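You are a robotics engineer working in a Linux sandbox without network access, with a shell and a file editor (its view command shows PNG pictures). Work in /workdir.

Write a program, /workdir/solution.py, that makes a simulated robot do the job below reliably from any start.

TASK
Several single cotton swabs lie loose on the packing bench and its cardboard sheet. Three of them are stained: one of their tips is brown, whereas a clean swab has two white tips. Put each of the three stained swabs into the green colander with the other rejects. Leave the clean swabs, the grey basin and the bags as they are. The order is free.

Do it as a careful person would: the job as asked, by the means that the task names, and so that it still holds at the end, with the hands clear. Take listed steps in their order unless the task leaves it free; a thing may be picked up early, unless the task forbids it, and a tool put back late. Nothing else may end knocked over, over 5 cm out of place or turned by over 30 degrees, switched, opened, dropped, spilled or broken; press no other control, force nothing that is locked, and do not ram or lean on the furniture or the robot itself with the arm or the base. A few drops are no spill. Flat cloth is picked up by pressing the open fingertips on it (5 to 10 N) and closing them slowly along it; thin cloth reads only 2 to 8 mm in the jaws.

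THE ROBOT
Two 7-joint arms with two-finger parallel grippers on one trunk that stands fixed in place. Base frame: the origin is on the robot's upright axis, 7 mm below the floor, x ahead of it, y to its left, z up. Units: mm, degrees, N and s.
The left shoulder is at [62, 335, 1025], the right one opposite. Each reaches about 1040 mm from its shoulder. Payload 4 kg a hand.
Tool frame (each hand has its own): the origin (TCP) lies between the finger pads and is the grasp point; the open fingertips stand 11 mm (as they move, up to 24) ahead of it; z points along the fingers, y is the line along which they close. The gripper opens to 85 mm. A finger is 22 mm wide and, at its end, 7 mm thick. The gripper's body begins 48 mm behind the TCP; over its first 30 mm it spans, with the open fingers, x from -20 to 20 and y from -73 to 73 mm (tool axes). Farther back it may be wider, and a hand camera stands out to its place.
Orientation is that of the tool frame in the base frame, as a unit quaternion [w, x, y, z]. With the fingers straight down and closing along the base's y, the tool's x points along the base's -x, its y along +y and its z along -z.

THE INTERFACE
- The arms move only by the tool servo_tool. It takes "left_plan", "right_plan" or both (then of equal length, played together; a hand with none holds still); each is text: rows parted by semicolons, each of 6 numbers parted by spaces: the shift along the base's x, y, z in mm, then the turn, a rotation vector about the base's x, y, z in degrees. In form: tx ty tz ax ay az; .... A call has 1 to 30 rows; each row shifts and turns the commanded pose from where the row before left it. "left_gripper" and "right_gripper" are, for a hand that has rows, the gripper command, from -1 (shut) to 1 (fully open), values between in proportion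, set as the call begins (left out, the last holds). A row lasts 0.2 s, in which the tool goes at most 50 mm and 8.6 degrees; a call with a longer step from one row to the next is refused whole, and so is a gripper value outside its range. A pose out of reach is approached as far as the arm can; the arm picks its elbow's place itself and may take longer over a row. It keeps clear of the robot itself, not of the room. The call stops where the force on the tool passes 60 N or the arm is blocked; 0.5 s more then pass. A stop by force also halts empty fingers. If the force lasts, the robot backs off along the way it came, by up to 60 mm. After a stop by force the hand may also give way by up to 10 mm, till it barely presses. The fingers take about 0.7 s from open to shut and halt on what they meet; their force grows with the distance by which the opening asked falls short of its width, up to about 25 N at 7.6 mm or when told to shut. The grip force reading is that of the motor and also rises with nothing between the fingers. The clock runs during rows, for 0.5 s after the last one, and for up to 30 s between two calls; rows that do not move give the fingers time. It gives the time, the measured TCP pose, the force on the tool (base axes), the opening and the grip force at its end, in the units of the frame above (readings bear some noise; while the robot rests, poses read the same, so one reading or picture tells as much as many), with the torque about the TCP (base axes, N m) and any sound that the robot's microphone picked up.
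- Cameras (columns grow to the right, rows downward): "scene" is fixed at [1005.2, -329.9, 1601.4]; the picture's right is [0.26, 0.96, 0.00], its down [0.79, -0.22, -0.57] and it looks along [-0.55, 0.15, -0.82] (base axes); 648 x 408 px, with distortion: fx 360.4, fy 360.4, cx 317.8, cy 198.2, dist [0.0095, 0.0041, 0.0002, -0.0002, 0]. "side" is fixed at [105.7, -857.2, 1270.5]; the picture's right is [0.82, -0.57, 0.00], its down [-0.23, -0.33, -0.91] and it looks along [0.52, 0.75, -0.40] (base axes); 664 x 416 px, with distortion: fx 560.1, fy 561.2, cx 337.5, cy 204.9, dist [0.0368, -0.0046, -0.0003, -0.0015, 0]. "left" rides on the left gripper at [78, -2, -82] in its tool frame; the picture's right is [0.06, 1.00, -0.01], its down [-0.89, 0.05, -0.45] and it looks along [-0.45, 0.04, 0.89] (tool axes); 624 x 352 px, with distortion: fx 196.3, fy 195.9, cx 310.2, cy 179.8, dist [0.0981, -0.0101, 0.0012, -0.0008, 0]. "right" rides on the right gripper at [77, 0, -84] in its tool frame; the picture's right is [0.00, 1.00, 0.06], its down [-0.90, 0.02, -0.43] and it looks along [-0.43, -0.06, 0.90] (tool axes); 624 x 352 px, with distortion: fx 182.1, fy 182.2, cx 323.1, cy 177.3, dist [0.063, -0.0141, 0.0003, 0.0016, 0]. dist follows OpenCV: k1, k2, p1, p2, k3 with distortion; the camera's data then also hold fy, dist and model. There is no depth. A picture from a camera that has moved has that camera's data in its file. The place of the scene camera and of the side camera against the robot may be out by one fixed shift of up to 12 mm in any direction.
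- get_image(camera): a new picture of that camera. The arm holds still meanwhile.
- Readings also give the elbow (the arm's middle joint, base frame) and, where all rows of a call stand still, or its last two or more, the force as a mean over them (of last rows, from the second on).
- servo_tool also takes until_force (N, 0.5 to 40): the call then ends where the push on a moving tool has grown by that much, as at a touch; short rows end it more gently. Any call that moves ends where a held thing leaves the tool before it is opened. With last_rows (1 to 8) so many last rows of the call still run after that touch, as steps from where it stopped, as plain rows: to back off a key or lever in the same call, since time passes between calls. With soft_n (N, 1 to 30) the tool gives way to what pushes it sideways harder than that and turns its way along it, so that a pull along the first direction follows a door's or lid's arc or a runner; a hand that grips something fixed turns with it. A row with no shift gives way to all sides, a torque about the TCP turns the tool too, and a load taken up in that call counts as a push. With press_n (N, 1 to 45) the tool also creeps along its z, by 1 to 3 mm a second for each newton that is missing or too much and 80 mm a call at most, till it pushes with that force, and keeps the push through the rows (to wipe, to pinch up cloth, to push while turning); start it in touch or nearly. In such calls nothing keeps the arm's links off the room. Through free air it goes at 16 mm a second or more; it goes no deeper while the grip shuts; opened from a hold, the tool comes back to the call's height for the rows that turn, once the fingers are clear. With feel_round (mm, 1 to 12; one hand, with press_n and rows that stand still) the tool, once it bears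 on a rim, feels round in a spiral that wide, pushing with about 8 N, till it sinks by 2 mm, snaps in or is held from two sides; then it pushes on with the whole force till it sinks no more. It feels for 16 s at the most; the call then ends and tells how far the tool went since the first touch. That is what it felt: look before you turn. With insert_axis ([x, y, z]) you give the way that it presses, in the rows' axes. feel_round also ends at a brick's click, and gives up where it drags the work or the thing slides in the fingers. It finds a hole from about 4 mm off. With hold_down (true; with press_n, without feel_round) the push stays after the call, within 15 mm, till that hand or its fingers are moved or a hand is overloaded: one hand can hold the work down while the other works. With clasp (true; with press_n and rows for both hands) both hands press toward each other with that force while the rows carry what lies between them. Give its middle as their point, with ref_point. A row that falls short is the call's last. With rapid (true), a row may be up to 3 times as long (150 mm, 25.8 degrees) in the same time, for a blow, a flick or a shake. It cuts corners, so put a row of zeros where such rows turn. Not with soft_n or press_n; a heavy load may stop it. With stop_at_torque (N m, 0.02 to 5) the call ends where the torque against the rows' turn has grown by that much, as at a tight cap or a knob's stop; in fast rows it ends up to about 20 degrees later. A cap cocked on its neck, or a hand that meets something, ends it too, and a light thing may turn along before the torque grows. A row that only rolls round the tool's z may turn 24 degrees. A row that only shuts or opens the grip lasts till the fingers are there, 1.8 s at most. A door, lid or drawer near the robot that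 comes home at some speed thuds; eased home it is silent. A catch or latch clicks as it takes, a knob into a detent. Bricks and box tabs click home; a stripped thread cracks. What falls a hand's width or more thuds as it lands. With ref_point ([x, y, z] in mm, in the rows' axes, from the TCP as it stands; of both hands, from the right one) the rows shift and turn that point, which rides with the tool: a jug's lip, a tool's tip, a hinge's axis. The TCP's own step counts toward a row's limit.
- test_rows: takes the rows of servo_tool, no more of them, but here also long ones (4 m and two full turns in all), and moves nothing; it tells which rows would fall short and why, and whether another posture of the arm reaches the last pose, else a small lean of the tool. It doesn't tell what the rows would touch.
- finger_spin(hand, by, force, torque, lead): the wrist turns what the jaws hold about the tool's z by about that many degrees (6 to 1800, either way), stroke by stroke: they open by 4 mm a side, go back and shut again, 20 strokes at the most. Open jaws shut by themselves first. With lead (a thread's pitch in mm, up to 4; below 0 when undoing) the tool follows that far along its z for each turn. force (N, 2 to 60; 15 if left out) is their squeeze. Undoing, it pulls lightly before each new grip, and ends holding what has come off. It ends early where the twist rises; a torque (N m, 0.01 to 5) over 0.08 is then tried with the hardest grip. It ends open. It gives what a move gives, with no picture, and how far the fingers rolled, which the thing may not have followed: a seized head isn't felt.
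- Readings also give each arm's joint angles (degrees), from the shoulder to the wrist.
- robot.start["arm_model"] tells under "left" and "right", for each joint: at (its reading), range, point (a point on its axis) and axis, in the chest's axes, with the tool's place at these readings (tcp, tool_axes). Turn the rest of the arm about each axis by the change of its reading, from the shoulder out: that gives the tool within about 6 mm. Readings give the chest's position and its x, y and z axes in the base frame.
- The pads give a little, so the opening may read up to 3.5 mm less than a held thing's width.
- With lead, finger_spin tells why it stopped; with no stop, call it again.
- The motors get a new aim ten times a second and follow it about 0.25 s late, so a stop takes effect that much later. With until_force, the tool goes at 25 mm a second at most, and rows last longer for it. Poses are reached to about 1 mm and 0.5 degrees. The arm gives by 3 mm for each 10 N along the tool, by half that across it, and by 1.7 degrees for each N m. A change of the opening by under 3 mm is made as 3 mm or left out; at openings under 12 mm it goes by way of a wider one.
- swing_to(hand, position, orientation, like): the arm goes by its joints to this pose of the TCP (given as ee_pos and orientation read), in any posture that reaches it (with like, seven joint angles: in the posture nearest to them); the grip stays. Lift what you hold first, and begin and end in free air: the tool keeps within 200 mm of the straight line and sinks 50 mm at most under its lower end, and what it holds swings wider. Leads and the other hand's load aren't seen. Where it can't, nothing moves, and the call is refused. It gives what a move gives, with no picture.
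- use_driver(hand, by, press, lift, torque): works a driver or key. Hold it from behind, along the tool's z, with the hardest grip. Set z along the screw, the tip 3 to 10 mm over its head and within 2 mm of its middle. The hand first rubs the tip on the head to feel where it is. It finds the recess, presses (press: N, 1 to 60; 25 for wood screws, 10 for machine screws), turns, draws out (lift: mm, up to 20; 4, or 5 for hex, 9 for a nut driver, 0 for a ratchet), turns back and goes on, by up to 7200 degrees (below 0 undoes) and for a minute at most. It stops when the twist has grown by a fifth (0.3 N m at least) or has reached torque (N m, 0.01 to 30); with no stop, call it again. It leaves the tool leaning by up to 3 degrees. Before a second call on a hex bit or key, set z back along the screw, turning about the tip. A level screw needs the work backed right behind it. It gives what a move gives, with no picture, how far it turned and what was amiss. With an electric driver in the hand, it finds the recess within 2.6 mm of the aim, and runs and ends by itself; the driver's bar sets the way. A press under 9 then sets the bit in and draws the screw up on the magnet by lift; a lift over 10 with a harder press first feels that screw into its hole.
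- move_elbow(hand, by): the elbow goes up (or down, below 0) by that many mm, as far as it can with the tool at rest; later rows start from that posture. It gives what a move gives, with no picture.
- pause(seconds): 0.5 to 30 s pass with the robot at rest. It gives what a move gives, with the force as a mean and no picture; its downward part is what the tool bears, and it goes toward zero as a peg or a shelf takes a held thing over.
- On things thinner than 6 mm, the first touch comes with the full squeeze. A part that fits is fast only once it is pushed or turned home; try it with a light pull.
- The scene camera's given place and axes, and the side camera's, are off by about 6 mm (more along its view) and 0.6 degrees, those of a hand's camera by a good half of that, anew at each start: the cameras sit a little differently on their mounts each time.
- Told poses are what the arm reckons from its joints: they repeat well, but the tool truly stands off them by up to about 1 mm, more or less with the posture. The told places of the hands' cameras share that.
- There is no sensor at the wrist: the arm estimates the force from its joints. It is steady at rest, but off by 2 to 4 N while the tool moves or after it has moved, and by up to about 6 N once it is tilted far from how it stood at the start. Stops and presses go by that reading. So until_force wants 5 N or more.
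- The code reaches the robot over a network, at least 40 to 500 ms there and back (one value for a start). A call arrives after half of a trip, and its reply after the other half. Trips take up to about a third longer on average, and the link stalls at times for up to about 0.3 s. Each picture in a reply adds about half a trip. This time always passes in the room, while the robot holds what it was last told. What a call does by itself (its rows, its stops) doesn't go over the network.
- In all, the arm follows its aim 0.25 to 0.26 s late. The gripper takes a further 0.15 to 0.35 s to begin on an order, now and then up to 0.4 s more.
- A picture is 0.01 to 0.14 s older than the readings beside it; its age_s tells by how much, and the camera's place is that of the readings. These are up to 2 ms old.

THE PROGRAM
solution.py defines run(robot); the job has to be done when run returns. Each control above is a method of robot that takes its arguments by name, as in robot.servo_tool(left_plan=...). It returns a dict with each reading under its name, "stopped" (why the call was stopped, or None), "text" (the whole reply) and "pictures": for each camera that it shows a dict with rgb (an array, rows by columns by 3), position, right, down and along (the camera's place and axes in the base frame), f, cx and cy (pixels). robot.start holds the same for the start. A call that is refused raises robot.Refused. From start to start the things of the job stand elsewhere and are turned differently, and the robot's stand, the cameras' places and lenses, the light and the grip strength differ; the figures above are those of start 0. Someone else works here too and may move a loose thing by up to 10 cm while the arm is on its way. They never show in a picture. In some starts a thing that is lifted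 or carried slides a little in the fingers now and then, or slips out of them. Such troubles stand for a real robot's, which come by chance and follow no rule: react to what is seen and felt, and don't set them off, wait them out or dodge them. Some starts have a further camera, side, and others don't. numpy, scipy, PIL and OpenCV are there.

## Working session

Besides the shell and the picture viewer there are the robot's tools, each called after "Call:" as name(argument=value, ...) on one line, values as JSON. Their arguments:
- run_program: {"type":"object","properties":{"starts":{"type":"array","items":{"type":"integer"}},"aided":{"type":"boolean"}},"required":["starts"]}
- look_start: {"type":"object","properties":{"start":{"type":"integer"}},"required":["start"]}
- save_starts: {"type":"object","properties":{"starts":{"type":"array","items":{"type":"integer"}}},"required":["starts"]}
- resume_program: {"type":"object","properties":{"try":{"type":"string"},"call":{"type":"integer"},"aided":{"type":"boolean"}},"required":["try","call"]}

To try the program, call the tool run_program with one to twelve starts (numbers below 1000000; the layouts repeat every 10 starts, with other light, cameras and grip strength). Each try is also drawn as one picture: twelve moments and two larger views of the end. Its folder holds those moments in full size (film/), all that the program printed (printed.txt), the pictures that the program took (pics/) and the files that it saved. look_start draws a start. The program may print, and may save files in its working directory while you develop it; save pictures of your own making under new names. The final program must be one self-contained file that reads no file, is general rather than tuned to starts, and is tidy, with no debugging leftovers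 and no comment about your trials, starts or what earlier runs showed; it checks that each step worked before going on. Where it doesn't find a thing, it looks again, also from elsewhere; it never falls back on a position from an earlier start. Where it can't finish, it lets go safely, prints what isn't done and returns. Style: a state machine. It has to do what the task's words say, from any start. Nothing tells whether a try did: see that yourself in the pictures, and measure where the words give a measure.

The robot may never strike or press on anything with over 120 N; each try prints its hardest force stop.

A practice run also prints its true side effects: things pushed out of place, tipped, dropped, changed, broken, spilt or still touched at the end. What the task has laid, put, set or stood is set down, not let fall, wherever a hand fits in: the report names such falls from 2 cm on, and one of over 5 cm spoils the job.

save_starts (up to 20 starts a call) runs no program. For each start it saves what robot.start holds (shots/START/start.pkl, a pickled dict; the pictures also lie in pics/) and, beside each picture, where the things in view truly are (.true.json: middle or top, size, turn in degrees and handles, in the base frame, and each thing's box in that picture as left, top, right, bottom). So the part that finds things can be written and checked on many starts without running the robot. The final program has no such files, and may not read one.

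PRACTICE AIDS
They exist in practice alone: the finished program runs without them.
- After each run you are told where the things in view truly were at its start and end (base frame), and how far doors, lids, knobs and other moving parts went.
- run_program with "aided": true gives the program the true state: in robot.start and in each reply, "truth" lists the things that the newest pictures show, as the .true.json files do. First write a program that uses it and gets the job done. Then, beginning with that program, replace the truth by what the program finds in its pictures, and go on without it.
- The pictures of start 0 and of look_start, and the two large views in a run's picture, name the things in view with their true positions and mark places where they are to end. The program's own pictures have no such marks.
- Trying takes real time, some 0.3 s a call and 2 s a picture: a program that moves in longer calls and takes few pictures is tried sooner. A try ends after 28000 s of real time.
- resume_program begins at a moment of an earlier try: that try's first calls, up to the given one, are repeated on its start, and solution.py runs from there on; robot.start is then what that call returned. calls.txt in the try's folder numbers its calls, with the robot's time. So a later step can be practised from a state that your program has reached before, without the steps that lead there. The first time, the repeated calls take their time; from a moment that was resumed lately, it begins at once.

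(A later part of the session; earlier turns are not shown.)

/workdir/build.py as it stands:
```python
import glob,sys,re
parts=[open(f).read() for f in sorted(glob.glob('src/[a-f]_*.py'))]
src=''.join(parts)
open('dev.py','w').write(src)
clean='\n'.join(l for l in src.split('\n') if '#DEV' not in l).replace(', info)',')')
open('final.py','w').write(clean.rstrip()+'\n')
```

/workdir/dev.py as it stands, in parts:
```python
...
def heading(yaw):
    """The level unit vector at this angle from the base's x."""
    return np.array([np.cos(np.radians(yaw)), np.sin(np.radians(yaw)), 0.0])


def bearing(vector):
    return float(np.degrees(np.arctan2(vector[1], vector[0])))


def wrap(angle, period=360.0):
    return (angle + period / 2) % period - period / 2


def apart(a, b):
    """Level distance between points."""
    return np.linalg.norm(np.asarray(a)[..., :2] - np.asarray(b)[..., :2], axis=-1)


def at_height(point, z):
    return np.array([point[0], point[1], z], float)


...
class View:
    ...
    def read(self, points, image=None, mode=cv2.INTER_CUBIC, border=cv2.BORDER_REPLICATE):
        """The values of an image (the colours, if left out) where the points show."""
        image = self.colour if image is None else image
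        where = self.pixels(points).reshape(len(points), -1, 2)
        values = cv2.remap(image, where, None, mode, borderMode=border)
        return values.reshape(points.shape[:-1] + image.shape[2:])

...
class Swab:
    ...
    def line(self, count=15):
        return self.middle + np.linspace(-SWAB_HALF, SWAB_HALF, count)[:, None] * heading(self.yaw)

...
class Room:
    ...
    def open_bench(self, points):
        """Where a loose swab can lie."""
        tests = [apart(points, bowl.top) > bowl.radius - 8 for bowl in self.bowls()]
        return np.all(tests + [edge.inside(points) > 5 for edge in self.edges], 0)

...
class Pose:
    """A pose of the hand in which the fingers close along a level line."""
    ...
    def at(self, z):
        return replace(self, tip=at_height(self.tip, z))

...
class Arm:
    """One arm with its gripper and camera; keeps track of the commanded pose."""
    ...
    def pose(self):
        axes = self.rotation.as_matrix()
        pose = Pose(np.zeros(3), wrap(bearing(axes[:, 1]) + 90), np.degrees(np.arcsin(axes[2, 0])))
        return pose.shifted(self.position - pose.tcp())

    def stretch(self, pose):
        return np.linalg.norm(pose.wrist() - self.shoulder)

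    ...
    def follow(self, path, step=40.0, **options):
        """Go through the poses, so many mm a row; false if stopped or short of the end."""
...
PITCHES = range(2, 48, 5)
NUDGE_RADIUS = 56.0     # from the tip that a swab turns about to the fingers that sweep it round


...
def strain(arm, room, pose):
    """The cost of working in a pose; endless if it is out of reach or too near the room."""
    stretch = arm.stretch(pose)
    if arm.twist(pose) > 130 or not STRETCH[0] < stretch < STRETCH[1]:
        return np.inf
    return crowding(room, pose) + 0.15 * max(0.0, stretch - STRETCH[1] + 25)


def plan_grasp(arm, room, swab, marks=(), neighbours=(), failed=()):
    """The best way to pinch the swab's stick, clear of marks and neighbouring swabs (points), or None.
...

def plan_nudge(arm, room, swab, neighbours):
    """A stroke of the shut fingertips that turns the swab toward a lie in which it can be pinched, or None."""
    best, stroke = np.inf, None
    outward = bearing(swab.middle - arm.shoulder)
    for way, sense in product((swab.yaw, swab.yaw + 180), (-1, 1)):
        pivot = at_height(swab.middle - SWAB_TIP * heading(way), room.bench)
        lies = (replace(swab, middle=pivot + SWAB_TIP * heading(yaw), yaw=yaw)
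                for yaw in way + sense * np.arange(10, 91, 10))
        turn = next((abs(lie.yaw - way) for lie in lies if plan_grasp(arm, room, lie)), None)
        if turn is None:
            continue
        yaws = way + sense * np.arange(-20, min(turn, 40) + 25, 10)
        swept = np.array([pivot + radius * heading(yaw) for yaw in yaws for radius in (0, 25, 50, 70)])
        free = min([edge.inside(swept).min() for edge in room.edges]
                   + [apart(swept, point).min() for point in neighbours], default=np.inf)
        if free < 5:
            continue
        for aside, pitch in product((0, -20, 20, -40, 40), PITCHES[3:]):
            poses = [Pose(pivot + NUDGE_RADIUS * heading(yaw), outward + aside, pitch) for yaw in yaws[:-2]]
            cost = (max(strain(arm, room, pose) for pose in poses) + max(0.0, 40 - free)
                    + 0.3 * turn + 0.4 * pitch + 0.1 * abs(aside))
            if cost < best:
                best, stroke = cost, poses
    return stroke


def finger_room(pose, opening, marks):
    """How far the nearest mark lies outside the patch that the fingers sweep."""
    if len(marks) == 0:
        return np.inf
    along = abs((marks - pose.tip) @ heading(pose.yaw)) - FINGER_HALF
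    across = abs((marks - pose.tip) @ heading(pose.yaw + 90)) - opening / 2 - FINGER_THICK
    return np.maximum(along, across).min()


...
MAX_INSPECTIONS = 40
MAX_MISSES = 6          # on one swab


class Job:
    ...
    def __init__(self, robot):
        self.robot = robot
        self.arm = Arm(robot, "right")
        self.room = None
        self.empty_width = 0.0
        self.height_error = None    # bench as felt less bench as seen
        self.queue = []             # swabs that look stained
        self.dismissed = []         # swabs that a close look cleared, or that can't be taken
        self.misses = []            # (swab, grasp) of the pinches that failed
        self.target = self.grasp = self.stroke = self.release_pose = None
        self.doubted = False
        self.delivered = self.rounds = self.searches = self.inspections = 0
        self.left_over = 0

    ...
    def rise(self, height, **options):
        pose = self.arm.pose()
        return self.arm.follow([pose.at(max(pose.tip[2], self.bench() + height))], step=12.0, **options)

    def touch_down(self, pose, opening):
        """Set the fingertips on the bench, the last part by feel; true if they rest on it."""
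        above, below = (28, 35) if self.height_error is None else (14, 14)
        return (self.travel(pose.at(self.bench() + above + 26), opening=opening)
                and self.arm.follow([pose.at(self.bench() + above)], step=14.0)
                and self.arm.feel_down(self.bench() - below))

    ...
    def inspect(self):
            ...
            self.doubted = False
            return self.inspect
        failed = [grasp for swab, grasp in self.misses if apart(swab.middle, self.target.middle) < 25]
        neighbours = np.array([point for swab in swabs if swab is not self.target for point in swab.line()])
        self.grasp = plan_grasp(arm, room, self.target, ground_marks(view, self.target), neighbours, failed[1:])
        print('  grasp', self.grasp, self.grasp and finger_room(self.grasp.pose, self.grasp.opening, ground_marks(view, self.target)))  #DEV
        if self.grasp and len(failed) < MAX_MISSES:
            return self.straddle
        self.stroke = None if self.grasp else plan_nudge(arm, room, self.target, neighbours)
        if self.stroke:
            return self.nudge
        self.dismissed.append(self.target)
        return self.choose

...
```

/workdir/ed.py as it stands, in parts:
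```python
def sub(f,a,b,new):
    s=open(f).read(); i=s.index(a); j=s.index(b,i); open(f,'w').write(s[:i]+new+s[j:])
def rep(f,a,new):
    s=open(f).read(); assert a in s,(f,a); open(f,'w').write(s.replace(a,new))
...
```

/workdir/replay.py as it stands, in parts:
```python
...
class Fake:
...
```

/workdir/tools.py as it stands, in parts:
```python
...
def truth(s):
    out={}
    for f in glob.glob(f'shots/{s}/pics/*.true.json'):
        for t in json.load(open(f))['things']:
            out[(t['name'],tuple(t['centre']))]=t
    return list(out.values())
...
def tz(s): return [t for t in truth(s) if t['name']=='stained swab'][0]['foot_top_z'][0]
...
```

```bash
cd /workdir && cat src/c_room.py && cat nudgetest.py t6.py ed.py brief2.py tools.py
```

```text
# ---------------------------------------------------------------- the bench and what stands on it

@dataclass
class Drum:
    """An upright round thing."""
    top: np.ndarray     # the middle of its top
    radius: float

    def gap(self, points):
        return np.hypot(np.maximum(apart(points, self.top) - self.radius, 0),
                        np.maximum(points[..., 2] - self.top[2], 0))


@dataclass
class Edge:
    """A level line with the bench on its left."""
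    point: np.ndarray
    yaw: float

    def inside(self, points):
        return (points - self.point) @ heading(self.yaw + 90)


@dataclass
class Room:
    bench: float        # height of the top, as the hand's camera sees it
    colander: Drum
    basin: Drum = None
    wall: Edge = None   # begins at its point and runs on along the bench
    posts: list = field(default_factory=list)
    edges: list = field(default_factory=list)

    def bowls(self):
        return [bowl for bowl in (self.colander, self.basin) if bowl]

    def open_bench(self, points):
        """Where a loose swab can lie."""
        tests = [apart(points, bowl.top) > bowl.radius - 8 for bowl in self.bowls()]
        return np.all(tests + [edge.inside(points) > 5 for edge in self.edges], 0)

    def things_gap(self, points):
        return min(drum.gap(points).min() for drum in self.bowls() + self.posts)

    def wall_gap(self, points):
        if self.wall is None:
            return np.inf
        before = (self.wall.point - points) @ heading(self.wall.yaw)
        return np.hypot(np.maximum(before, 0), np.maximum(self.wall.inside(points), 0)).min()


def mosaic(views, points, images):
    """The mean of the images over the views that see each point, and how many views do."""
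    seen = np.array([view.sees(points) for view in views])
    values = np.array([view.read(points, image, cv2.INTER_LINEAR) for view, image in zip(views, images)])
    return ((values * seen).sum(0) / np.maximum(seen.sum(0), 1)).astype(np.float32), seen.sum(0)


def peak_of(scores):
    return np.unravel_index(scores.argmax(), scores.shape)


def find_rim(view, z):
    """The colander's rim, as it appears on the level plane at height z."""
    green = (view.tint([-0.5, 1, -0.5]) > 0.24) & (view.colour[..., 1] > view.colour[..., 0] + 0.05)
    coarse = view.footprint(z, 4.0, spread=1.8)
    amount = cv2.blur(view.marked(coarse, green).astype(np.float32), (39, 39), borderType=cv2.BORDER_CONSTANT)
    grid = level_grid(coarse[peak_of(amount)], 150, 1.0)
    votes = (2 * view.marked(grid, green) - view.sees(grid)).astype(np.float32)
    distance = np.hypot(*np.mgrid[-100:101, -100:101])
    best, rim = 0.45, None
    for radius in np.arange(0.82, 1.2, 0.01) * COLANDER_RADIUS:
        offset = (radius - distance) / 2.5
        kernel = offset * np.exp(-offset ** 2 / 2)
        scores = cv2.filter2D(votes, -1, kernel / np.abs(kernel).sum(), borderType=cv2.BORDER_CONSTANT)
        if scores.max() > best:
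            best, rim = scores.max(), Drum(grid[peak_of(scores)], radius)
    if rim: rim.score = best  #DEV
    return rim


def rough_bench_height(view):
    """The bench's height from how large the colander looks in a view from high up."""
    rim = find_rim(view, view.eye[2] - 330)
    return rim and view.eye[2] - 330 * COLANDER_RADIUS / rim.radius - COLANDER_HEIGHT


def find_colander(views, bench):
    """The colander, from the view that looks most steeply into it."""
    rims = [(view.eye, rim) for view in views if (rim := find_rim(view, bench + COLANDER_HEIGHT))]
    if not rims:
        return None
    eye, rim = min(rims, key=lambda sighting: apart(sighting[0], sighting[1].top))
    return Drum(along_sight(eye, rim.top, bench + COLANDER_HEIGHT * rim.radius / COLANDER_RADIUS), rim.radius)


def find_edges(views, middle):
    """The two wooden edges that meet at the bench's corner before the robot, the right one first."""
    step, half = 3.0, 900
    warmth, count = mosaic(views, level_grid(middle, half, step), [view.tint([1, 0, -1]) for view in views])
    warmth[count == 0] = np.nan
    span = np.arange(-half, half + 1, step)

    def best_line(yaws):
        lines = []
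        for yaw in yaws:
            turn = cv2.getRotationMatrix2D((half / step, half / step), -float(yaw), 1.0)
            turned = cv2.warpAffine(warmth, turn, warmth.shape, borderValue=np.nan)
            rise = np.clip(np.nan_to_num(turned[:, 3:] - turned[:, :-3]), -0.3, 0.3)
            length = np.where(span[:-3] < 0, rise.sum(0) * step / 0.3, 0)
            lines.append((length.max(), yaw, span[length.argmax()] + 1.5 * step))
        length, yaw, offset = max(lines)
        print('edge', length, yaw, offset)  #DEV
        return Edge(middle + offset * heading(yaw + 90), yaw) if length > 150 else None

    right = best_line(np.arange(-75, -15, 0.5))
    left = right and best_line(right.yaw - 90 + np.arange(-2, 2.1, 0.5))
    return [edge for edge in (right, left) if edge]


def find_wall(views, edge):
    """The wall behind the bench's edge, from an upright corner that all the views show on.

    If they show no corner, the whole edge is taken for wall.
    """
    along, outward = np.mgrid[300:1000:3.0, -8:25:3.0]
    feet = edge.point + np.outer(along, heading(edge.yaw)) - np.outer(outward, heading(edge.yaw + 90))
    lines = feet[:, None] + np.arange(20, 160, 5)[:, None] * UP
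    steps = []
    for view in views:
        side = np.cross(lines - view.eye, UP)
        side *= 5 / np.linalg.norm(side, axis=-1, keepdims=True)
        seen = (view.sees(lines + side) & view.sees(lines - side))[..., None]
        step = np.tanh((view.read(lines + side) - view.read(lines - side)) / 0.15)
        steps.append((step * seen).sum(1) / np.maximum(seen.sum(1), 12))
    strength = np.maximum(np.min(steps, 0), -np.max(steps, 0)).max(-1)
    print('wall', strength.max(), along.flat[strength.argmax()], outward.flat[strength.argmax()], strength[abs(along.ravel() - along.flat[strength.argmax()]) > 40].max())  #DEV
    start = along.flat[strength.argmax()] if strength.max() > 0.45 else along.min()
    return Edge(edge.point + start * heading(edge.yaw), edge.yaw)


def find_basin(views, room):
    """The basin, as the one wide round patch that is full of sticks and tips."""
    step = 4.0
    grid = level_grid(at_height(room.colander.top, room.bench + 0.75 * BASIN_HEIGHT), 500, step)
    busy = []
    for view in views:
        blue = view.colour[..., 2]
        detail = np.abs(cv2.GaussianBlur(blue, (0, 0), 0.8) - cv2.GaussianBlur(blue, (0, 0), 2.5))
        busy.append(np.minimum(cv2.GaussianBlur(detail, (0, 0), 2) / 0.08, 1))
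    filled = mosaic(views, grid, busy)[0] * room.open_bench(grid)
    disc = np.hypot(*np.mgrid[-26:27, -26:27]) * step <= BASIN_RADIUS - 5
    scores = cv2.filter2D(filled, -1, disc / disc.sum(), borderType=cv2.BORDER_CONSTANT)
    print('basin', scores.max())  #DEV
    if scores.max() < 0.4:
        return None
    return Drum(at_height(grid[peak_of(scores)], room.bench + BASIN_HEIGHT), BASIN_RADIUS)


def find_posts(views, room):
    """The orange bench dogs: upright lines of a warmer colour than the cardboard in every view."""
    warmths = [view.tint([1, 0, -1]) for view in views]
    cardboard = max(np.percentile(warmth[view.clear > 0], 90) for view, warmth in zip(views, warmths))
    oranges = [np.float32(warmth > cardboard + 0.2) for warmth in warmths]
    grid = level_grid(at_height(room.colander.top, room.bench), 700, 5.0)
    solid = np.all([mosaic(views, grid + height * UP, oranges)[0] > 0.7 for height in (15, 40, 65)], 0)
    labels, number = ndimage.label(solid & room.open_bench(grid))
    patches = [grid[labels == label] for label in range(1, number + 1)]
    print('posts', cardboard, [len(c) for c in patches])  #DEV
    return [Drum(cells.mean(0) + POST_HEIGHT * UP, POST_RADIUS) for cells in patches if 12 <= len(cells) <= 200]


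def map_room(views, bench):
    """The bench at this height with the things on it, or None without the colander."""
    colander = find_colander(views, bench)
    if colander is None:
        return None
    room = Room(bench, colander)
    room.edges = find_edges(views, at_height(colander.top, bench))
    room.basin = find_basin(views, room)
    room.posts = find_posts(views, room)
    return room


def loose_swabs(view, room):
    """The swabs that a picture shows on the open bench, not those in the bowls."""
    def allowed(points):
        beside = [apart(along_sight(view.eye, bowl.top, room.bench), points)
                  > (bowl.radius - 8) * (view.eye[2] - room.bench) / (view.eye[2] - bowl.top[2])
                  for bowl in room.bowls()]
        return room.open_bench(points) & np.all(beside, 0)

    return find_swabs(view, room.bench, allowed)


def bench_height(sightings, guess):
    """The bench's height from swabs that were seen from two places."""
    heights = []
    for a, b in combinations(sightings, 2):
        if apart(a.eye, b.eye) > 120 and a.matches(b, 20):
            point, miss = crossing([(a.eye, a.middle), (b.eye, b.middle)])
            if miss < 3:
                heights.append(point[2] - SWAB_RADIUS)
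    return float(np.median(heights)) if len(heights) >= 3 else guess


def stained_ones(sightings):
    """One sighting of each swab that mostly looks stained, the surest first."""
    groups = []
    for swab in sorted(sightings, key=lambda swab: (not swab.plain, not swab.stained, -swab.fit)):
        group = next((group for group in groups if group[0].matches(swab)), None)
        if group is None:
            groups.append([swab])
        else:
            group.append(swab)
    return [group[0] for group in groups if group[0].plain or np.mean([s.stained for s in group]) > 0.3]


def ground_marks(view, swab):
    """Points near a swab where a finger would land on something: other swabs, edges, steps."""
    grid = level_grid(swab.middle, 50, 1.0)
    smooth = cv2.GaussianBlur(view.read(grid), (0, 0), 1.2)
    slope = np.hypot(*np.gradient(smooth, axis=(0, 1))).max(-1)
    shift = grid - swab.middle
    itself = (abs(shift @ heading(swab.yaw + 90)) < 7) & (abs(shift @ heading(swab.yaw)) < SWAB_HALF + 6)
    seen = ndimage.binary_erosion(view.sees(grid), iterations=5, border_value=1)
    return grid[(slope > 0.04) & seen & ~itself]




TRUE_STRETCH = STRETCH


class NudgeJob(Job):
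    ready = ()

    def straddle(self):
        global STRETCH
        arm, room, swab = self.arm, self.room, self.target
        if self.delivered in self.ready or self.delivered == 0:
            return super().straddle()
        outward = bearing(swab.middle - arm.shoulder)
        rel = wrap(swab.yaw - outward, 180)
        self.setups = getattr(self, 'setups', 0) + 1
        if abs(rel) < 68 and self.setups < 5:
            way, sense = outward + rel, np.sign(rel) if abs(rel) > 25 else -1
            pivot = at_height(swab.middle - SWAB_TIP * heading(way), room.bench)
            for pitch in PITCHES[3:]:
                self.stroke = [Pose(pivot + NUDGE_RADIUS * heading(way + sense * t), outward, pitch) for t in np.arange(-20, min(40, 80 - sense * rel) + 1, 10)]
                if max(strain(arm, room, p) for p in self.stroke) < np.inf:
                    print('SETUP', rel)
                    return self.nudge
        self.ready, self.setups = self.ready + (self.delivered,), 0
        pitch = [0, 27, 42][self.delivered] + (5 if room.colander.top[1] > 50 else 0)
        if apart(swab.middle, arm.shoulder) < 800:
            STRETCH = (STRETCH[0], min(STRETCH[1], arm.stretch(Pose(swab.middle, outward, pitch)) + 18))
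        print('READY', rel, STRETCH)
        return self.inspect

    def carry(self):
        global STRETCH
        STRETCH = TRUE_STRETCH
        return super().carry()

    def choose(self):
        global STRETCH
        STRETCH = TRUE_STRETCH
        return super().choose()

    def survey(self):
        return self.report if self.delivered >= 3 or self.rounds else super().survey()


def run(robot):
    np.set_printoptions(precision=1, suppress=True, legacy='1.25', linewidth=200)
    NudgeJob(robot).run()
    print(' ' * 2200)
from replay import *
from collections import Counter
import time
arm=S.Arm(Fake(),'right'); r=np.random.default_rng(0)
TR={k:([t for t in truth(k) if t['name']=='colander'][0],tz(k)) for k in (0,1,2,3,4,6,7,8,9)}
C=Counter(); T=[]
for i in range(500):
    k=(0,1,2,3,4,6,7,8,9)[i%9]
    c,z=TR[k]; o=np.array([*c['centre'][:2],z])+[*r.normal(0,8,2),0]; a=c['yaw']; u,v=S.heading(a),S.heading(a+90)
    P=lambda U,V:o+U*u+V*v
    room=S.Room(z,S.Drum(o+[0,0,58],76),S.Drum(P(150,105)+[0,0,72],105),S.Edge(P(735,-112),a),[S.Drum(P(313,278)+[0,0,102],24)],[S.Edge(P(0,-110),a)])
    U,V=r.uniform(470,690),r.uniform(-65,145)
    s=S.Swab(P(U,V),r.uniform(0,360),o,1,True,True)
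    while 1:
        n=S.Swab(P(r.uniform(470,690),r.uniform(-65,145)),r.uniform(0,360),o,1,0,0)
        if S.apart(n.middle,s.middle)>75: break
    if not S.plan_grasp(arm,room,s):
        t=time.time(); st=S.plan_nudge(arm,room,s,n.line()); T.append(time.time()-t)
        C[st and (st[0].pitch)]+=1
        if not st: print(round(U),round(V),round(S.apart(s.middle,arm.shoulder)),round(S.wrap(s.yaw-S.bearing(s.middle-arm.shoulder),180)),round(S.apart(n.middle,s.middle)))
print(C,max(T))
def sub(f,a,b,new):
    s=open(f).read(); i=s.index(a); j=s.index(b,i); open(f,'w').write(s[:i]+new+s[j:])
def rep(f,a,new):
    s=open(f).read(); assert a in s,(f,a); open(f,'w').write(s.replace(a,new))
A,B,C,D,E,F=['src/'+n+'.py' for n in 'a_head b_vision c_room d_arm e_plan f_job'.split()]
import sys,re,glob
for r in sys.argv[1:]:
    print('\n==',r); n=0; f=sorted(glob.glob(r+'/pics/*_right.png'))[1:]
    for l in open(r+'/printed.txt'):
        if l.startswith('STATE'):
            st=l.split()[1]; k=0
            if st in('inspect','survey'): print('\n'+st[:3],end=' ')
            if st=='lay': print('LAY',end=' ')
        if 'LOOK' in l:
            if st=='inspect': print(f[n][-13:-10],end=' ')
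            n+=1
        m=re.match(r'  (near|seen) \[ *(\S+) +(\S+) .*?\] (\S+) True (\w)',l)
        if m and st!='measure_room': print(f'({float(m[2]):.0f},{float(m[3]):.0f},{(int(m[4])+90)%180-90}{m[5]})',end=' ')
        if l.startswith(('SETUP','READY')): print(l[:5],end=' ')
        if l.startswith('  grasp'): print('g'+(re.search(r'pitch=(\d+)',l)[1] if 'pitch' in l else '-'),end=' ')
        if l.startswith('  stroke'): print('N',re.findall(r'\[ *(\d+)\.\d* *, *(-?\d+)',l),'p'+re.search(r'pitch=(\d+)',l)[1],'turn',(int(l.split()[-1])-3)*10,end=' ')
        if l.startswith('  between'): print('b'+('None' if 'None' in l else re.search(r'\[(.*?), +\S+ *\]',l)[1]),end=' ')
        m=re.match(r'\s+[\d.]+ right (\w+) \[.*?\] (\[.*?\]) (\S+) (\[.*?\]) \[.*?\](.*)',l)
        if m:
            k+=1
            if st=='pinch' and k==1: print('w',m[3],end=' ')
            if m[1]=='False' and not(st in('nudge','straddle') and k==3): print('!',st,k,m[2],m[5][:75],end=' ')
import pickle, json, glob, numpy as np, cv2
def load(s): return pickle.load(open(f'shots/{s}/start.pkl','rb'))
def truth(s):
    out={}
    for f in glob.glob(f'shots/{s}/pics/*.true.json'):
        for t in json.load(open(f))['things']:
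            out[(t['name'],tuple(t['centre']))]=t
    return list(out.values())
def project(p,P):
    P=np.asarray(P,float); d=P-np.asarray(p['position'])
    z=d@np.asarray(p['along']); zz=np.where(z>1,z,np.nan)
    x=d@np.asarray(p['right'])/zz; y=d@np.asarray(p['down'])/zz
    k1,k2,p1,p2,k3=p.get('dist',np.zeros(5)); r2=x*x+y*y
    g=1+k1*r2+k2*r2*r2+k3*r2**3
    g=np.where(r2<4.5,g,np.nan)
    xd=x*g+2*p1*x*y+p2*(r2+2*x*x); yd=y*g+p1*(r2+2*y*y)+2*p2*x*y
    return np.stack([p['f']*xd+p['cx'],p.get('fy',p['f'])*yd+p['cy']],-1)
def ray(p,uv):
    K=np.array([[p['f'],0,p['cx']],[0,p.get('fy',p['f']),p['cy']],[0,0,1]])
    n=cv2.undistortPointsIter(np.asarray(uv,float).reshape(-1,1,2),K,np.asarray(p['dist'],float),None,None,(3,50,1e-9)).reshape(-1,2)
    return n[:,:1]*np.asarray(p['right'])+n[:,1:]*np.asarray(p['down'])+np.asarray(p['along'])
def onz(p,uv,z):
    r=ray(p,uv); o=np.asarray(p['position']); return o+r*((z-o[2])/r[:,2:])
def ortho(p,z,x0=200,x1=1300,y0=-800,y1=500,res=2):
    xs=np.arange(x0,x1,res); ys=np.arange(y0,y1,res)
    X,Y=np.meshgrid(xs,ys,indexing='ij')
    uv=np.nan_to_num(project(p,np.stack([X,Y,np.full(X.shape,z)],-1)),nan=-10).astype(np.float32)
    return cv2.remap(p['rgb'],uv[...,0],uv[...,1],cv2.INTER_CUBIC)
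def grid(im,x0=200,y0=-800,res=2):
    im=im.copy()
    for x in range(x0,x0+int(im.shape[0]*res),100):
        for y in range(y0,y0+int(im.shape[1]*res),100):
            cv2.circle(im,(int((y-y0)/res),int((x-x0)/res)),1,(255,255,0),-1)
        cv2.putText(im,str(x),(0,int((x-x0)/res)+4),0,0.35,(255,255,0))
    for y in range(y0,y0+int(im.shape[1]*res),100):
        cv2.putText(im,str(y),(int((y-y0)/res)-12,10),0,0.35,(255,255,0))
    return im
def tz(s): return [t for t in truth(s) if t['name']=='stained swab'][0]['foot_top_z'][0]
def loadpic(f):
    p=json.load(open(f[:-4]+'.json'))
    for k in ('position','right','down','along','dist'): p[k]=np.array(p[k])
    p['rgb']=cv2.imread(f)[...,::-1].copy(); return p
def montage(ims,n,f):
    ims=list(ims)
    while len(ims)%n: ims.append(np.zeros_like(ims[0]))
    cv2.imwrite(f,np.vstack([np.hstack(ims[i:i+n]) for i in range(0,len(ims),n)])[...,::-1])
```

```bash
cd /workdir && cat > t7.py <<'EOF'
from replay import *
from collections import Counter
from dataclasses import replace
arm=S.Arm(Fake(),'right'); r=np.random.default_rng(0)
TR={k:([t for t in truth(k) if t['name']=='colander'][0],tz(k)) for k in (0,1,2,3,4,6,7,8,9)}
for k in TR:
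    c,z=TR[k]; o=np.array(c['centre']); u,v=S.heading(c['yaw']),S.heading(c['yaw']+90)
    print(k,[(t['name'][:5],round((t['centre']-o)@u),round((t['centre']-o)@v),round(float(S.apart(t['centre'],arm.shoulder))),round(S.wrap(t['yaw']-S.bearing(t['centre']-arm.shoulder),180))) for t in truth(k) if 'swab' in t['name'] and (t['centre']-o)@u>380 and t['centre'][2]<z+6])
C=Counter(); N=900
for i in range(N):
    k=(0,1,2,3,4,6,7,8,9)[i%9]
    c,z=TR[k]; o=np.array([*c['centre'][:2],z])+[*r.normal(0,8,2),0]; a=c['yaw']; u,v=S.heading(a),S.heading(a+90)
    P=lambda U,V:o+U*u+V*v
    U,V=r.uniform(470,690),r.uniform(-65,145)
    s=S.Swab(P(U,V),r.uniform(0,360),o,1,True,True)
    while 1:
        n=S.Swab(P(r.uniform(470,690),r.uniform(-65,145)),r.uniform(0,360),o,1,0,0)
        if S.apart(n.middle,s.middle)>75: break
    outward=S.bearing(s.middle-arm.shoulder); away=outward+S.wrap(s.yaw+90-outward,180); yaw=outward+S.wrap(s.yaw-outward,180)
    for lean in (0,6,10,14):
        for way in range(0,260,10):
            m=s.middle-(way+334*np.sin(np.radians(lean)))*S.heading(away)
            if min(arm.stretch(S.Pose(m-13*S.heading(yaw),yaw,p)) for p in S.PITCHES)<724: break
        else: C[lean,'never']+=1; continue
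        if way==0: continue
        d=n.line()-s.middle; al=-d@S.heading(away); ac=abs(d@S.heading(yaw))
        C[lean,'blocked' if ((al>-20)&(al<way+25)&(ac<42)).any() else 'roll']+=1
for k in sorted(C): print(k,round(100*C[k]/N,1))
EOF
python3 t7.py
```

```text
0 [('stain', 506, 70, 740, 27), ('stain', 455, 126, 749, 19), ('stain', 396, -26, 595, 60)]
1 [('stain', 620, 37, 747, 24), ('stain', 452, 119, 699, 13)]
2 [('stain', 676, 20, 766, 10), ('stain', 455, 128, 694, 14), ('stain', 387, -50, 510, 62)]
3 [('stain', 609, 139, 850, -8), ('stain', 456, 126, 746, 13), ('stain', 385, -50, 561, 47)]
4 [('stain', 669, -61, 751, -22), ('stain', 456, 123, 737, 13), ('stain', 416, -52, 571, 80)]
6 [('stain', 578, 10, 677, 89), ('stain', 455, 129, 698, 10), ('stain', 390, -41, 519, 47)]
7 [('stain', 578, -6, 736, 27), ('stain', 455, 130, 765, 12), ('stain', 395, -51, 582, 64)]
8 [('stain', 563, -47, 696, 86), ('stain', 452, 129, 754, 14)]
9 [('stain', 473, 53, 752, -22), ('stain', 454, 130, 803, 13), ('stain', 405, -21, 652, 72)]
(0, 'blocked') 2.2
(0, 'roll') 14.8
(6, 'blocked') 0.8
(6, 'roll') 8.9
(10, 'blocked') 0.8
(10, 'roll') 5.9
(14, 'blocked') 0.4
(14, 'roll') 3.9
```

```bash
cd /workdir && python3 - <<'EOF'
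from ed import *
rep(E,"NUDGE_RADIUS = 56.0     # from the tip that a swab turns about to the fingers that sweep it round\n","")
sub(E,"def plan_nudge","def finger_room",'''def plan_roll(arm, room, swab, neighbours):
    """A stroke of the fingertips that rolls the swab toward the robot till it can be pinched, or None."""
    outward = bearing(swab.middle - arm.shoulder)
    yaw = outward + wrap(swab.yaw + 90 - outward, 180)

    def rolled(way):
        return replace(swab, middle=swab.middle - way * heading(yaw))

    needed = next((way for way in range(10, 250, 10) if plan_grasp(arm, room, rolled(way))), None)
    if needed is None:
        return None
    lane = np.vstack([rolled(way).line() for way in range(-25, needed + 21, 5)])
    if not room.open_bench(lane).all() or any(apart(lane, point).min() < 6 for point in neighbours):
        return None
    spots = [at_height(rolled(way).middle, room.bench) for way in range(-20, needed + 11, 10)]
    strokes = ([Pose(spot, yaw, pitch) for spot in spots] for pitch in PITCHES[2:])
    return next((poses for poses in strokes if max(strain(arm, room, pose) for pose in poses) < np.inf), None)


''')
sub(F,"        self.stroke = None if self.grasp","    def straddle",'''        self.stroke = None if self.grasp else plan_roll(arm, room, self.target, neighbours)
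        if self.stroke and self.rolls < MAX_ROLLS:
            return self.roll
        self.dismissed.append(self.target)
        return self.choose

    def roll(self):
        """The swab lies crosswise at the end of the arm's reach: roll it nearer, then look again."""
        arm, start, end = self.arm, self.stroke[0], self.stroke[-1]
        print('  stroke', start, end, len(self.stroke))  #DEV
        self.rolls += 1
        if self.touch_down(start, opening=20):
            z = arm.pose().tip[2] + 0.5
            arm.follow([pose.at(z) for pose in self.stroke[1:]], step=3.5, until_force=12.0)
            way = (self.target.middle - arm.pose().tip) @ heading(end.yaw) + 5
            self.target = replace(self.target, middle=self.target.middle - max(way, 0.0) * heading(end.yaw))
        self.rise(40)
        return self.inspect

''')
rep(F,"self.searches = self.inspections = 0","self.searches = self.inspections = self.rolls = 0")
rep(F,"MAX_MISSES = 6          # on one swab\n","MAX_MISSES = 6          # on one swab\nMAX_ROLLS = 8\n")
EOF
python3 build.py
cat > rolltest.py <<'EOF'


class RollJob(Job):
    todo = None

    def straddle(self):
        arm, room, swab = self.arm, self.room, self.target
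        outward = bearing(swab.middle - arm.shoulder)
        if abs(wrap(swab.yaw - outward, 180)) < 70:
            return self.choose
        if self.todo is None:
            self.todo = [12, 22, 32, 42]
        if not self.todo:
            return self.report
        pitch = self.todo.pop(0)
        yaw = outward + wrap(swab.yaw + 90 - outward, 180)
        self.stroke = [Pose(at_height(swab.middle - w * heading(yaw), room.bench), yaw, pitch) for w in range(-20, 21, 10)]
        print('STRAIN', [round(strain(arm, room, p), 1) for p in self.stroke])
        return self.roll

    def survey(self):
        return self.report


def run(robot):
    np.set_printoptions(precision=1, suppress=True, legacy='1.25', linewidth=200)
    RollJob(robot).run()
    print(' ' * 2200)
EOF
cat dev.py rolltest.py > solution.py; python3 -c "import solution"; ls; ls runs | tail -5
```

```text
brief.py
brief2.py
build.py
dev.py
droptest.py
ed.py
exp_head.py
final.py
final_v1.py
m.png
m2.png
m_left.png
m_right.png
m_scene.png
m_side.png
mock.py
mock2.py
mock_a.txt
mock_b.txt
nudgetest.py
pics
replay.py
rolltest.py
runs
shots
sight.pkl
skewtest.py
solution.py
src
start0
t1.py
t2.py
t3.py
t4.py
t5.py
t6.py
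t7.py
tools.py
009_start86
009_start87
010_start82
010_start83
010_start89
```

Call:
run_program(starts=[96,98])

```text
start 96: the program ran to its end; ended at 130 s after 55 calls; force stops 0; side effects: none; picture: runs/011_start96/film.png
truly, at the start (base frame, mm): stained swab middle [736.0, -406.0, 731.0], turned 83.0 degrees; colander middle [372.0, 43.0, 759.0], turned -52.0 degrees; stained swab middle [754.0, -236.0, 731.0], turned 18.0 degrees; stained swab middle [580.0, -290.0, 731.0], turned 52.0 degrees; cotton swab middle [530.0, -30.0, 789.0], turned -16.0 degrees; cotton swab middle [524.0, -27.0, 789.0], turned -5.0 degrees; one-tipped swab middle [532.0, -23.0, 786.0], turned -25.0 degrees; cotton swab middle [604.0, -6.0, 791.0], turned -54.0 degrees; cotton swab middle [498.0, 4.0, 788.0], turned -83.0 degrees; cotton swab middle [547.0, -9.0, 784.0], turned -16.0 degrees; cotton swab middle [546.0, -39.0, 786.0], turned 123.0 degrees; cotton swab middle [539.0, 0.0, 784.0], turned -14.0 degrees; cotton swab middle [609.0, -4.0, 791.0], turned -53.0 degrees; cotton swab middle [534.0, -43.0, 787.0], turned 131.0 degrees; cotton swab middle [544.0, -6.0, 783.0], turned -13.0 degrees; cotton swab middle [534.0, -52.0, 788.0], turned 135.0 degrees
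truly, at the end (base frame, mm): stained swab middle [601.0, -389.0, 731.0], turned 83.0 degrees; colander middle [372.0, 43.0, 759.0], turned -52.0 degrees; stained swab middle [754.0, -236.0, 731.0], turned 18.0 degrees; stained swab middle [580.0, -290.0, 731.0], turned 52.0 degrees; cotton swab middle [823.0, -336.0, 731.0], turned 72.0 degrees; cotton swab middle [543.0, -164.0, 735.0], turned -32.0 degrees; empty zip bag middle [644.0, -116.0, 733.0]; empty zip bag middle [688.0, -120.0, 734.0]; empty zip bag middle [690.0, -114.0, 737.0]; empty zip bag middle [694.0, -113.0, 736.0]; empty zip bag middle [702.0, -116.0, 733.0]; empty zip bag middle [704.0, -98.0, 736.0]; cotton swab middle [561.0, -81.0, 776.0], turned -4.0 degrees; cotton swab middle [570.0, -79.0, 778.0], turned 2.0 degrees; cotton swab middle [594.0, -76.0, 785.0], turned 32.0 degrees; cotton swab middle [586.0, -78.0, 762.0], turned 33.0 degrees
truly, parts that move: packing scale tare button slides from 0 (shut) to 2 (open) mm: -0 at the start, -0 to -0 on the way, -0 at the end
.00 tan 0.27 c0 0.03 c1 0.03 dB 0.85 dR 0.52 yel 0.35 rg 0.16 out 0.27
  grasp Grasp(pose=Pose(tip=array([ 603.5, -376.7,  724. ]), yaw=81.99999999999997, pitch=22), opening=14, shift=13) 1.2910041965206833
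STATE straddle
STATE report
Not done: 3 stained swab(s) could not be put into the colander.

start 98: the program ran to its end; ended at 121 s after 53 calls; force stops 0; side effects: faulty on the floor; faulty was dropped, not set down; picture: runs/011_start98/film.png
truly, at the start (base frame, mm): stained swab middle [759.0, -354.0, 720.0], turned 84.0 degrees; colander middle [372.0, 58.0, 748.0], turned -42.0 degrees; stained swab middle [794.0, -149.0, 720.0], turned 28.0 degrees; stained swab middle [612.0, -222.0, 720.0], turned 66.0 degrees; lopsided swab middle [382.0, 50.0, 758.0], turned 136.0 degrees; one-tipped swab middle [410.0, 65.0, 761.0], turned 83.0 degrees; lopsided swab middle [406.0, 63.0, 761.0], turned 69.0 degrees; lopsided swab middle [382.0, 66.0, 759.0], turned 103.0 degrees; lopsided swab middle [369.0, 41.0, 756.0], turned 81.0 degrees; lopsided swab middle [367.0, 79.0, 760.0], turned 85.0 degrees; lopsided swab middle [377.0, 52.0, 757.0], turned -28.0 degrees; lopsided swab middle [389.0, 81.0, 760.0], turned -6.0 degrees; lopsided swab middle [395.0, 74.0, 758.0], turned 119.0 degrees; lopsided swab middle [358.0, 72.0, 757.0], turned 126.0 degrees; lopsided swab middle [405.0, 58.0, 755.0], turned 106.0 degrees; lopsided swab middle [341.0, 50.0, 755.0], turned -56.0 degrees
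truly, at the end (base frame, mm): stained swab middle [611.0, -326.0, 0.0], turned -84.0 degrees; colander middle [372.0, 58.0, 748.0], turned -42.0 degrees; stained swab middle [794.0, -149.0, 720.0], turned 28.0 degrees; stained swab middle [612.0, -222.0, 720.0], turned 66.0 degrees; cotton swab middle [817.0, -264.0, 720.0], turned 133.0 degrees; cotton swab middle [570.0, -112.0, 723.0], turned -22.0 degrees; empty zip bag middle [664.0, -50.0, 721.0]; empty zip bag middle [708.0, -47.0, 723.0]; empty zip bag middle [709.0, -40.0, 725.0]; empty zip bag middle [713.0, -38.0, 724.0]; empty zip bag middle [722.0, -40.0, 722.0]; cotton swab middle [575.0, -29.0, 764.0], turned 6.0 degrees; cotton swab middle [585.0, -26.0, 767.0], turned 12.0 degrees; cotton swab middle [608.0, -18.0, 774.0], turned 42.0 degrees; cotton swab middle [600.0, -21.0, 751.0], turned 43.0 degrees; cotton swab middle [588.0, -21.0, 765.0], turned 9.0 degrees
truly, parts that move: packing scale tare button slides from 0 (shut) to 2 (open) mm: -0 at the start, -0 to -0 on the way, -0 at the end
 -290.7, 794.4] [0.132, 0.727, -0.659, 0.14] 20.2
  near [ 817.7 -263.   710.8] -47 False False wood 0.27 shine 0.40 over 0.00 tan 0.19 c0 0.02 c1 0.05 dB 0.00 dR -0.07 yel -0.04 rg 0.00 out 0.46
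STATE choose
STATE survey
STATE report
Not done: 3 stained swab(s) could not be put into the colander.
```

```bash
cd /workdir && cp dev.py solution.py; for s in 96 98; do echo == $s; awk '/STATE inspect/{p=1} p' runs/011_start$s/printed.txt | grep -v "^ *$" | grep -E "STATE roll|near.*True|stroke|STRAIN" -A0 | cut -c1-150 | grep -v '^--'; grep -A6 "STATE roll" runs/011_start$s/printed.txt | grep right | cut -c1-100 | awk 'NR%5==3||NR%5==4'; done; ls runs/011_start98/pics | grep right.png | tail -8
```

```text
== 96
  near [ 734.3 -405.5  726.5] -97 True True wood 0.38 shine 0.53 over 0.00 tan 0.32 c0 0.02 c1 0.04 dB 0.67 dR 0.47 yel 0.32 rg 0.18 out 0.16
  near [ 577.7 -290.4  726.5] -128 True True wood 0.21 shine 0.42 over -0.00 tan 0.26 c0 0.02 c1 0.02 dB 0.78 dR 0.45 yel 0.34 rg 0.17 out 0.27
  near [ 734.9 -404.1  726.5] -97 True True wood 0.28 shine 0.52 over 0.00 tan 0.25 c0 0.02 c1 0.02 dB 0.56 dR 0.44 yel 0.23 rg 0.09 out 0.25
  near [ 752.7 -235.4  726.5] -162 True True wood 0.21 shine 0.37 over 0.00 tan 0.25 c0 0.02 c1 0.02 dB 0.81 dR 0.44 yel 0.31 rg 0.13 out 0.40
  near [ 736.8 -405.   726.5] -97 True True wood 0.31 shine 0.54 over 0.00 tan 0.23 c0 0.02 c1 0.03 dB 0.83 dR 0.61 yel 0.26 rg 0.11 out 0.21
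  near [ 581.2 -289.4  726.5] -131 True True wood 0.12 shine 0.22 over 0.00 tan 0.27 c0 0.02 c1 0.03 dB 1.09 dR 0.63 yel 0.26 rg 0.12 out 0.67
STRAIN [0.0, 0.0, 0.0, 0.0, 0.0]
STATE roll
  stroke Pose(tip=array([ 756.7, -407.4,  724. ]), yaw=-6.999999999999994, pitch=12) Pose(tip=array([ 717. , -402.6,  724. ]), yaw=-6.999999999999994,
  near [ 704.9 -401.1  726.5] -98 True True wood 0.34 shine 0.53 over 0.00 tan 0.24 c0 0.02 c1 0.03 dB 0.94 dR 0.49 yel 0.29 rg 0.13 out 0.26
STRAIN [0.0, 0.0, 0.0, 0.0, 0.0]
STATE roll
  stroke Pose(tip=array([ 724.7, -403.8,  724. ]), yaw=-7.999999999999994, pitch=22) Pose(tip=array([ 685.1, -398.3,  724. ]), yaw=-7.999999999999994,
  near [ 671.9 -397.7  726.5] -98 True True wood 0.27 shine 0.48 over 0.00 tan 0.25 c0 0.02 c1 0.02 dB 0.80 dR 0.36 yel 0.31 rg 0.13 out 0.24
STRAIN [0.0, 0.0, 0.0, 0.0, 0.0]
STATE roll
  stroke Pose(tip=array([ 691.7, -400.5,  724. ]), yaw=-7.999999999999996, pitch=32) Pose(tip=array([ 652., -395.,  724.]), yaw=-7.999999999999996, pi
  near [ 636.6 -393.2  726.5] -98 True True wood 0.26 shine 0.46 over 0.00 tan 0.25 c0 0.02 c1 0.02 dB 0.61 dR 0.19 yel 0.25 rg 0.10 out 0.14
STRAIN [0.0, 0.0, 0.0, 0.0, 0.0]
STATE roll
  stroke Pose(tip=array([ 656.4, -396. ,  724. ]), yaw=-7.999999999999995, pitch=42) Pose(tip=array([ 616.8, -390.4,  724. ]), yaw=-7.999999999999995,
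  near [ 599.5 -389.1  726.5] -98 True True wood 0.24 shine 0.61 over 0.00 tan 0.27 c0 0.03 c1 0.03 dB 0.89 dR 0.49 yel 0.36 rg 0.17 out 0.28
  near [ 599.2 -389.2  726.5] -98 True True wood 0.25 shine 0.58 over 0.00 tan 0.27 c0 0.03 c1 0.03 dB 0.85 dR 0.52 yel 0.35 rg 0.16 out 0.27
    69.8 right False [ 757.  -407.5  754.4] [ 0.2 -0.  35.7] 19.9 [0.7, 2.3, 0.6] [-6, 62, 2, 60, -2
    72.9 right True [ 717.3 -402.2  754.6] [ 0.2  0.4 -0.3] 19.9 [1.2, 1.0, 0.6] [-6, 57, 2, 72, -2,
    86.8 right False [ 723.2 -403.6  754.8] [-0.2  0.  35.4] 19.9 [3.0, 1.5, -1.0] [-6, 54, 0, 84, 2
    90.0 right True [ 683.8 -397.7  754.9] [ 0.1  0.4 -0.4] 19.9 [2.6, 2.2, 0.4] [-6, 50, 0, 93, 2, 
    103.3 right False [ 687.4 -398.7  754.7] [ 0.3  1.2 35.5] 19.9 [1.9, 0.6, 0.6] [-5, 50, 1, 103, 
    106.4 right True [ 647.7 -393.9  755.3] [0.2 0.4 0.1] 19.9 [3.0, 2.1, -1.2] [-6, 47, 0, 110, -8,
    120.2 right False [ 648.2 -394.2  753.6] [-0.1  0.7 35.4] 19.9 [1.8, 3.5, 0.2] [-14, 52, -12, 11
    123.3 right True [ 609.1 -389.5  754.2] [ 0.4 -0.2  0.1] 19.9 [2.1, 2.1, -0.7] [-15, 51, -13, 12
== 98
  near [ 759.6 -355.1  710.8] -96 True True wood 0.43 shine 0.56 over 0.00 tan 0.25 c0 0.02 c1 0.04 dB 0.65 dR 0.50 yel 0.24 rg 0.10 out 0.20
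  near [ 610.8 -223.1  710.8] -115 True True wood 0.22 shine 0.38 over 0.00 tan 0.22 c0 0.02 c1 0.02 dB 0.73 dR 0.41 yel 0.31 rg 0.12 out 0.20
  near [ 793.  -148.5  710.8] -152 True True wood 0.18 shine 0.32 over 0.00 tan 0.20 c0 0.02 c1 0.02 dB 0.64 dR 0.40 yel 0.27 rg 0.09 out 0.27
  near [ 759.  -355.3  710.8] -97 True True wood 0.25 shine 0.33 over 0.00 tan 0.14 c0 0.01 c1 0.03 dB 0.72 dR 0.45 yel 0.25 rg 0.13 out 0.22
STRAIN [0.0, 0.0, 0.0, 0.0, 0.0]
STATE roll
  stroke Pose(tip=array([ 778.9, -357.7,  708.3]), yaw=-6.999999999999998, pitch=12) Pose(tip=array([ 739.2, -352.9,  708.3]), yaw=-6.999999999999998,
  near [ 727.8 -351.   710.8] -97 True True wood 0.22 shine 0.37 over 0.00 tan 0.14 c0 0.02 c1 0.03 dB 0.71 dR 0.44 yel 0.22 rg 0.11 out 0.17
STRAIN [0.0, 0.0, 0.0, 0.0, 0.0]
STATE roll
  stroke Pose(tip=array([ 747.7, -353.5,  708.3]), yaw=-7.000000000000001, pitch=22) Pose(tip=array([ 708. , -348.6,  708.3]), yaw=-7.000000000000001,
  near [ 698.8 -347.1  710.8] -97 True True wood 0.23 shine 0.46 over 0.01 tan 0.18 c0 0.02 c1 0.03 dB 0.69 dR 0.43 yel 0.25 rg 0.12 out 0.15
STRAIN [0.0, 0.0, 0.0, 0.0, 0.0]
STATE roll
  stroke Pose(tip=array([ 718.6, -349.6,  708.3]), yaw=-6.999999999999998, pitch=32) Pose(tip=array([ 678.9, -344.7,  708.3]), yaw=-6.999999999999998,
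  near [ 671.2 -345.5  710.8] -84 True True wood 0.24 shine 0.40 over 0.00 tan 0.18 c0 0.04 c1 0.05 dB 0.62 dR 0.30 yel 0.20 rg 0.10 out 0.13
STRAIN [0.0, 0.0, 0.0, 0.0, 0.0]
STATE roll
  stroke Pose(tip=array([ 691.1, -343.4,  708.3]), yaw=6.000000000000002, pitch=42) Pose(tip=array([ 651.3, -347.6,  708.3]), yaw=6.000000000000002, p
    65.7 right False [ 779.5 -357.6  743.2] [ 0.4  0.1 40.2] 20.2 [-2.4, 0.6, 0.6] [-3, 66, -4, 54, 
    68.7 right True [ 738.7 -353.8  743.2] [-0.7 -0.9 -0.5] 20.2 [0.6, 1.0, 0.1] [-3, 60, -4, 67, 6,
    81.7 right False [ 746.2 -353.3  743.7] [-0.1 -0.  40.1] 20.2 [-0.9, -0.1, 0.5] [0, 57, 2, 79, 1
    84.7 right True [ 706.8 -348.9  744.1] [ 0.2 -0.5 -0.1] 20.2 [0.0, 0.7, -0.9] [1, 53, 3, 89, 1, 
    97.5 right False [ 714.1 -349.7  743.6] [ 0.1 -0.7 40.2] 20.2 [-2.5, 1.3, -0.2] [3, 53, 5, 98, -
    100.5 right True [ 674.2 -343.9  743.4] [-0.1  0.2 -0.7] 20.2 [-0.5, 1.2, -1.4] [3, 50, 4, 106, 
    113.2 right False [ 682.7 -344.2  742.6] [-0.3  0.1 40.2] 20.2 [-2.5, 0.8, -1.6] [-18, 56, -18, 
    116.2 right True [ 643.4 -348.1  742.5] [ 0.2  0.4 -0.6] 20.2 [-0.9, 1.0, -2.2] [-19, 54, -18, 1
024_right.png
027_right.png
029_right.png
032_right.png
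041_right.png
050_right.png
059_right.png
068_right.png
```

View /workdir/runs/011_start98/film.png

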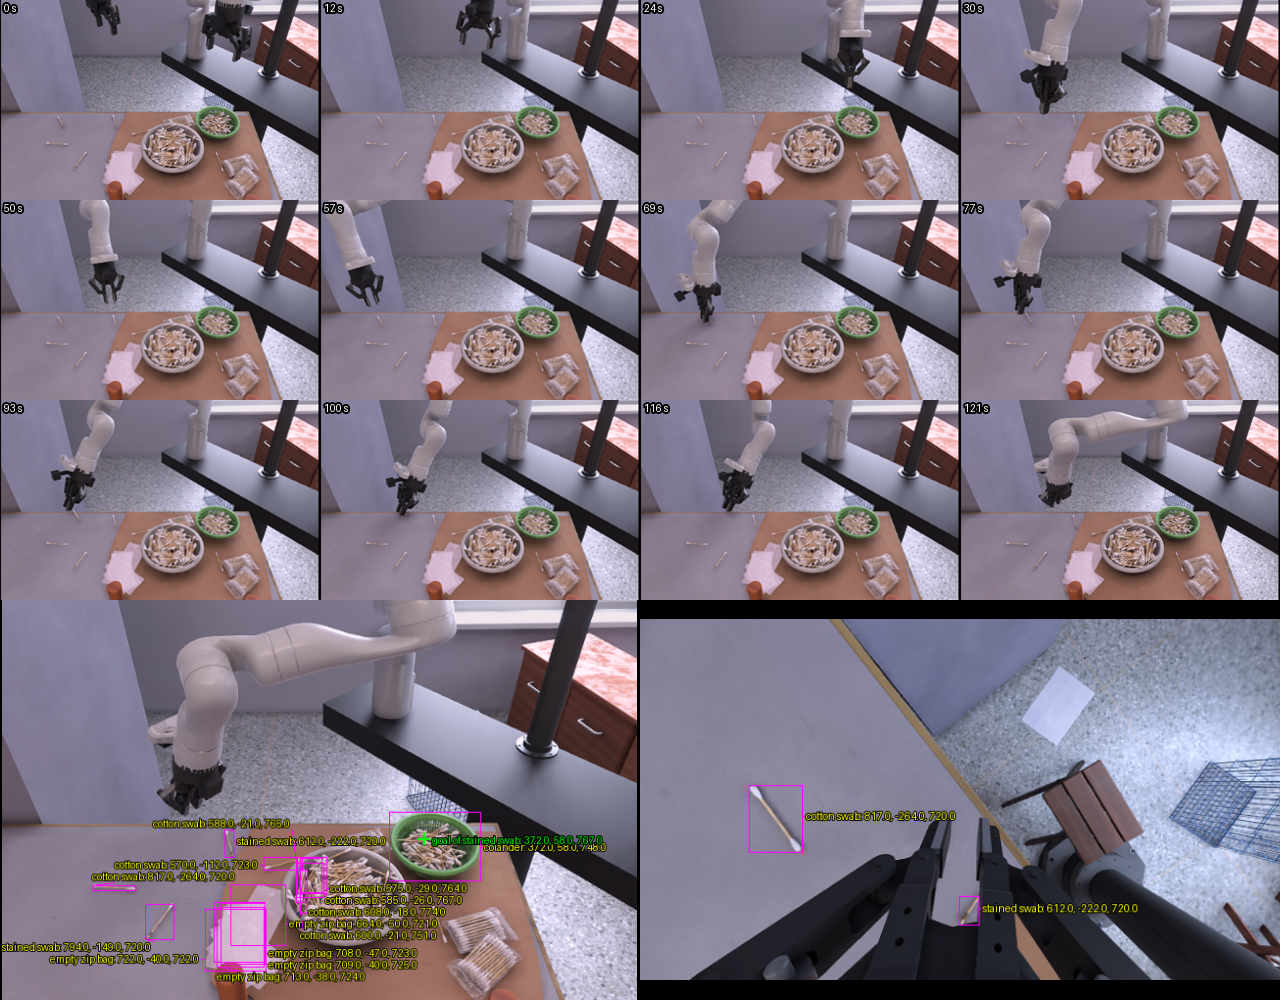

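```bash
cd /workdir && python3 - <<'EOF'
s=open('t7.py').read()
s=s.replace("C[lean,'blocked' if","C[lean,'edge' if ((s.line()-(way+15)*S.heading(away)-o)@v).min()<-100 else 'blocked' if").replace("    print(k,[","    if 0: print(k,[")
open('t7.py','w').write(s)
EOF
python3 t7.py; grep -h ROOM runs/011_start98/printed.txt | cut -c1-900
```

```text
(0, 'blocked') 2.1
(0, 'edge') 0.6
(0, 'roll') 14.3
(6, 'blocked') 0.8
(6, 'edge') 0.1
(6, 'roll') 8.8
(10, 'blocked') 0.8
(10, 'roll') 5.9
(14, 'blocked') 0.4
(14, 'roll') 3.9
ROOM 711.6500000000001 Room(bench=708.2590265988935, colander=Drum(top=array([372. ,  58.5, 765.7]), radius=75.24000000000001), basin=Drum(top=array([556. ,  34.5, 780.3]), radius=105.0), wall=Edge(point=array([ 845.4, -506.6,  708.3]), yaw=-41.5), posts=[Drum(top=array([559.4, 324.8, 810.3]), radius=24.0), Drum(top=array([790.9,  58.8, 810.3]), radius=24.0)], edges=[Edge(point=array([299.4, -23.5, 708.3]), yaw=-41.5), Edge(point=array([263. , 154.9, 708.3]), yaw=-131.5)])
```

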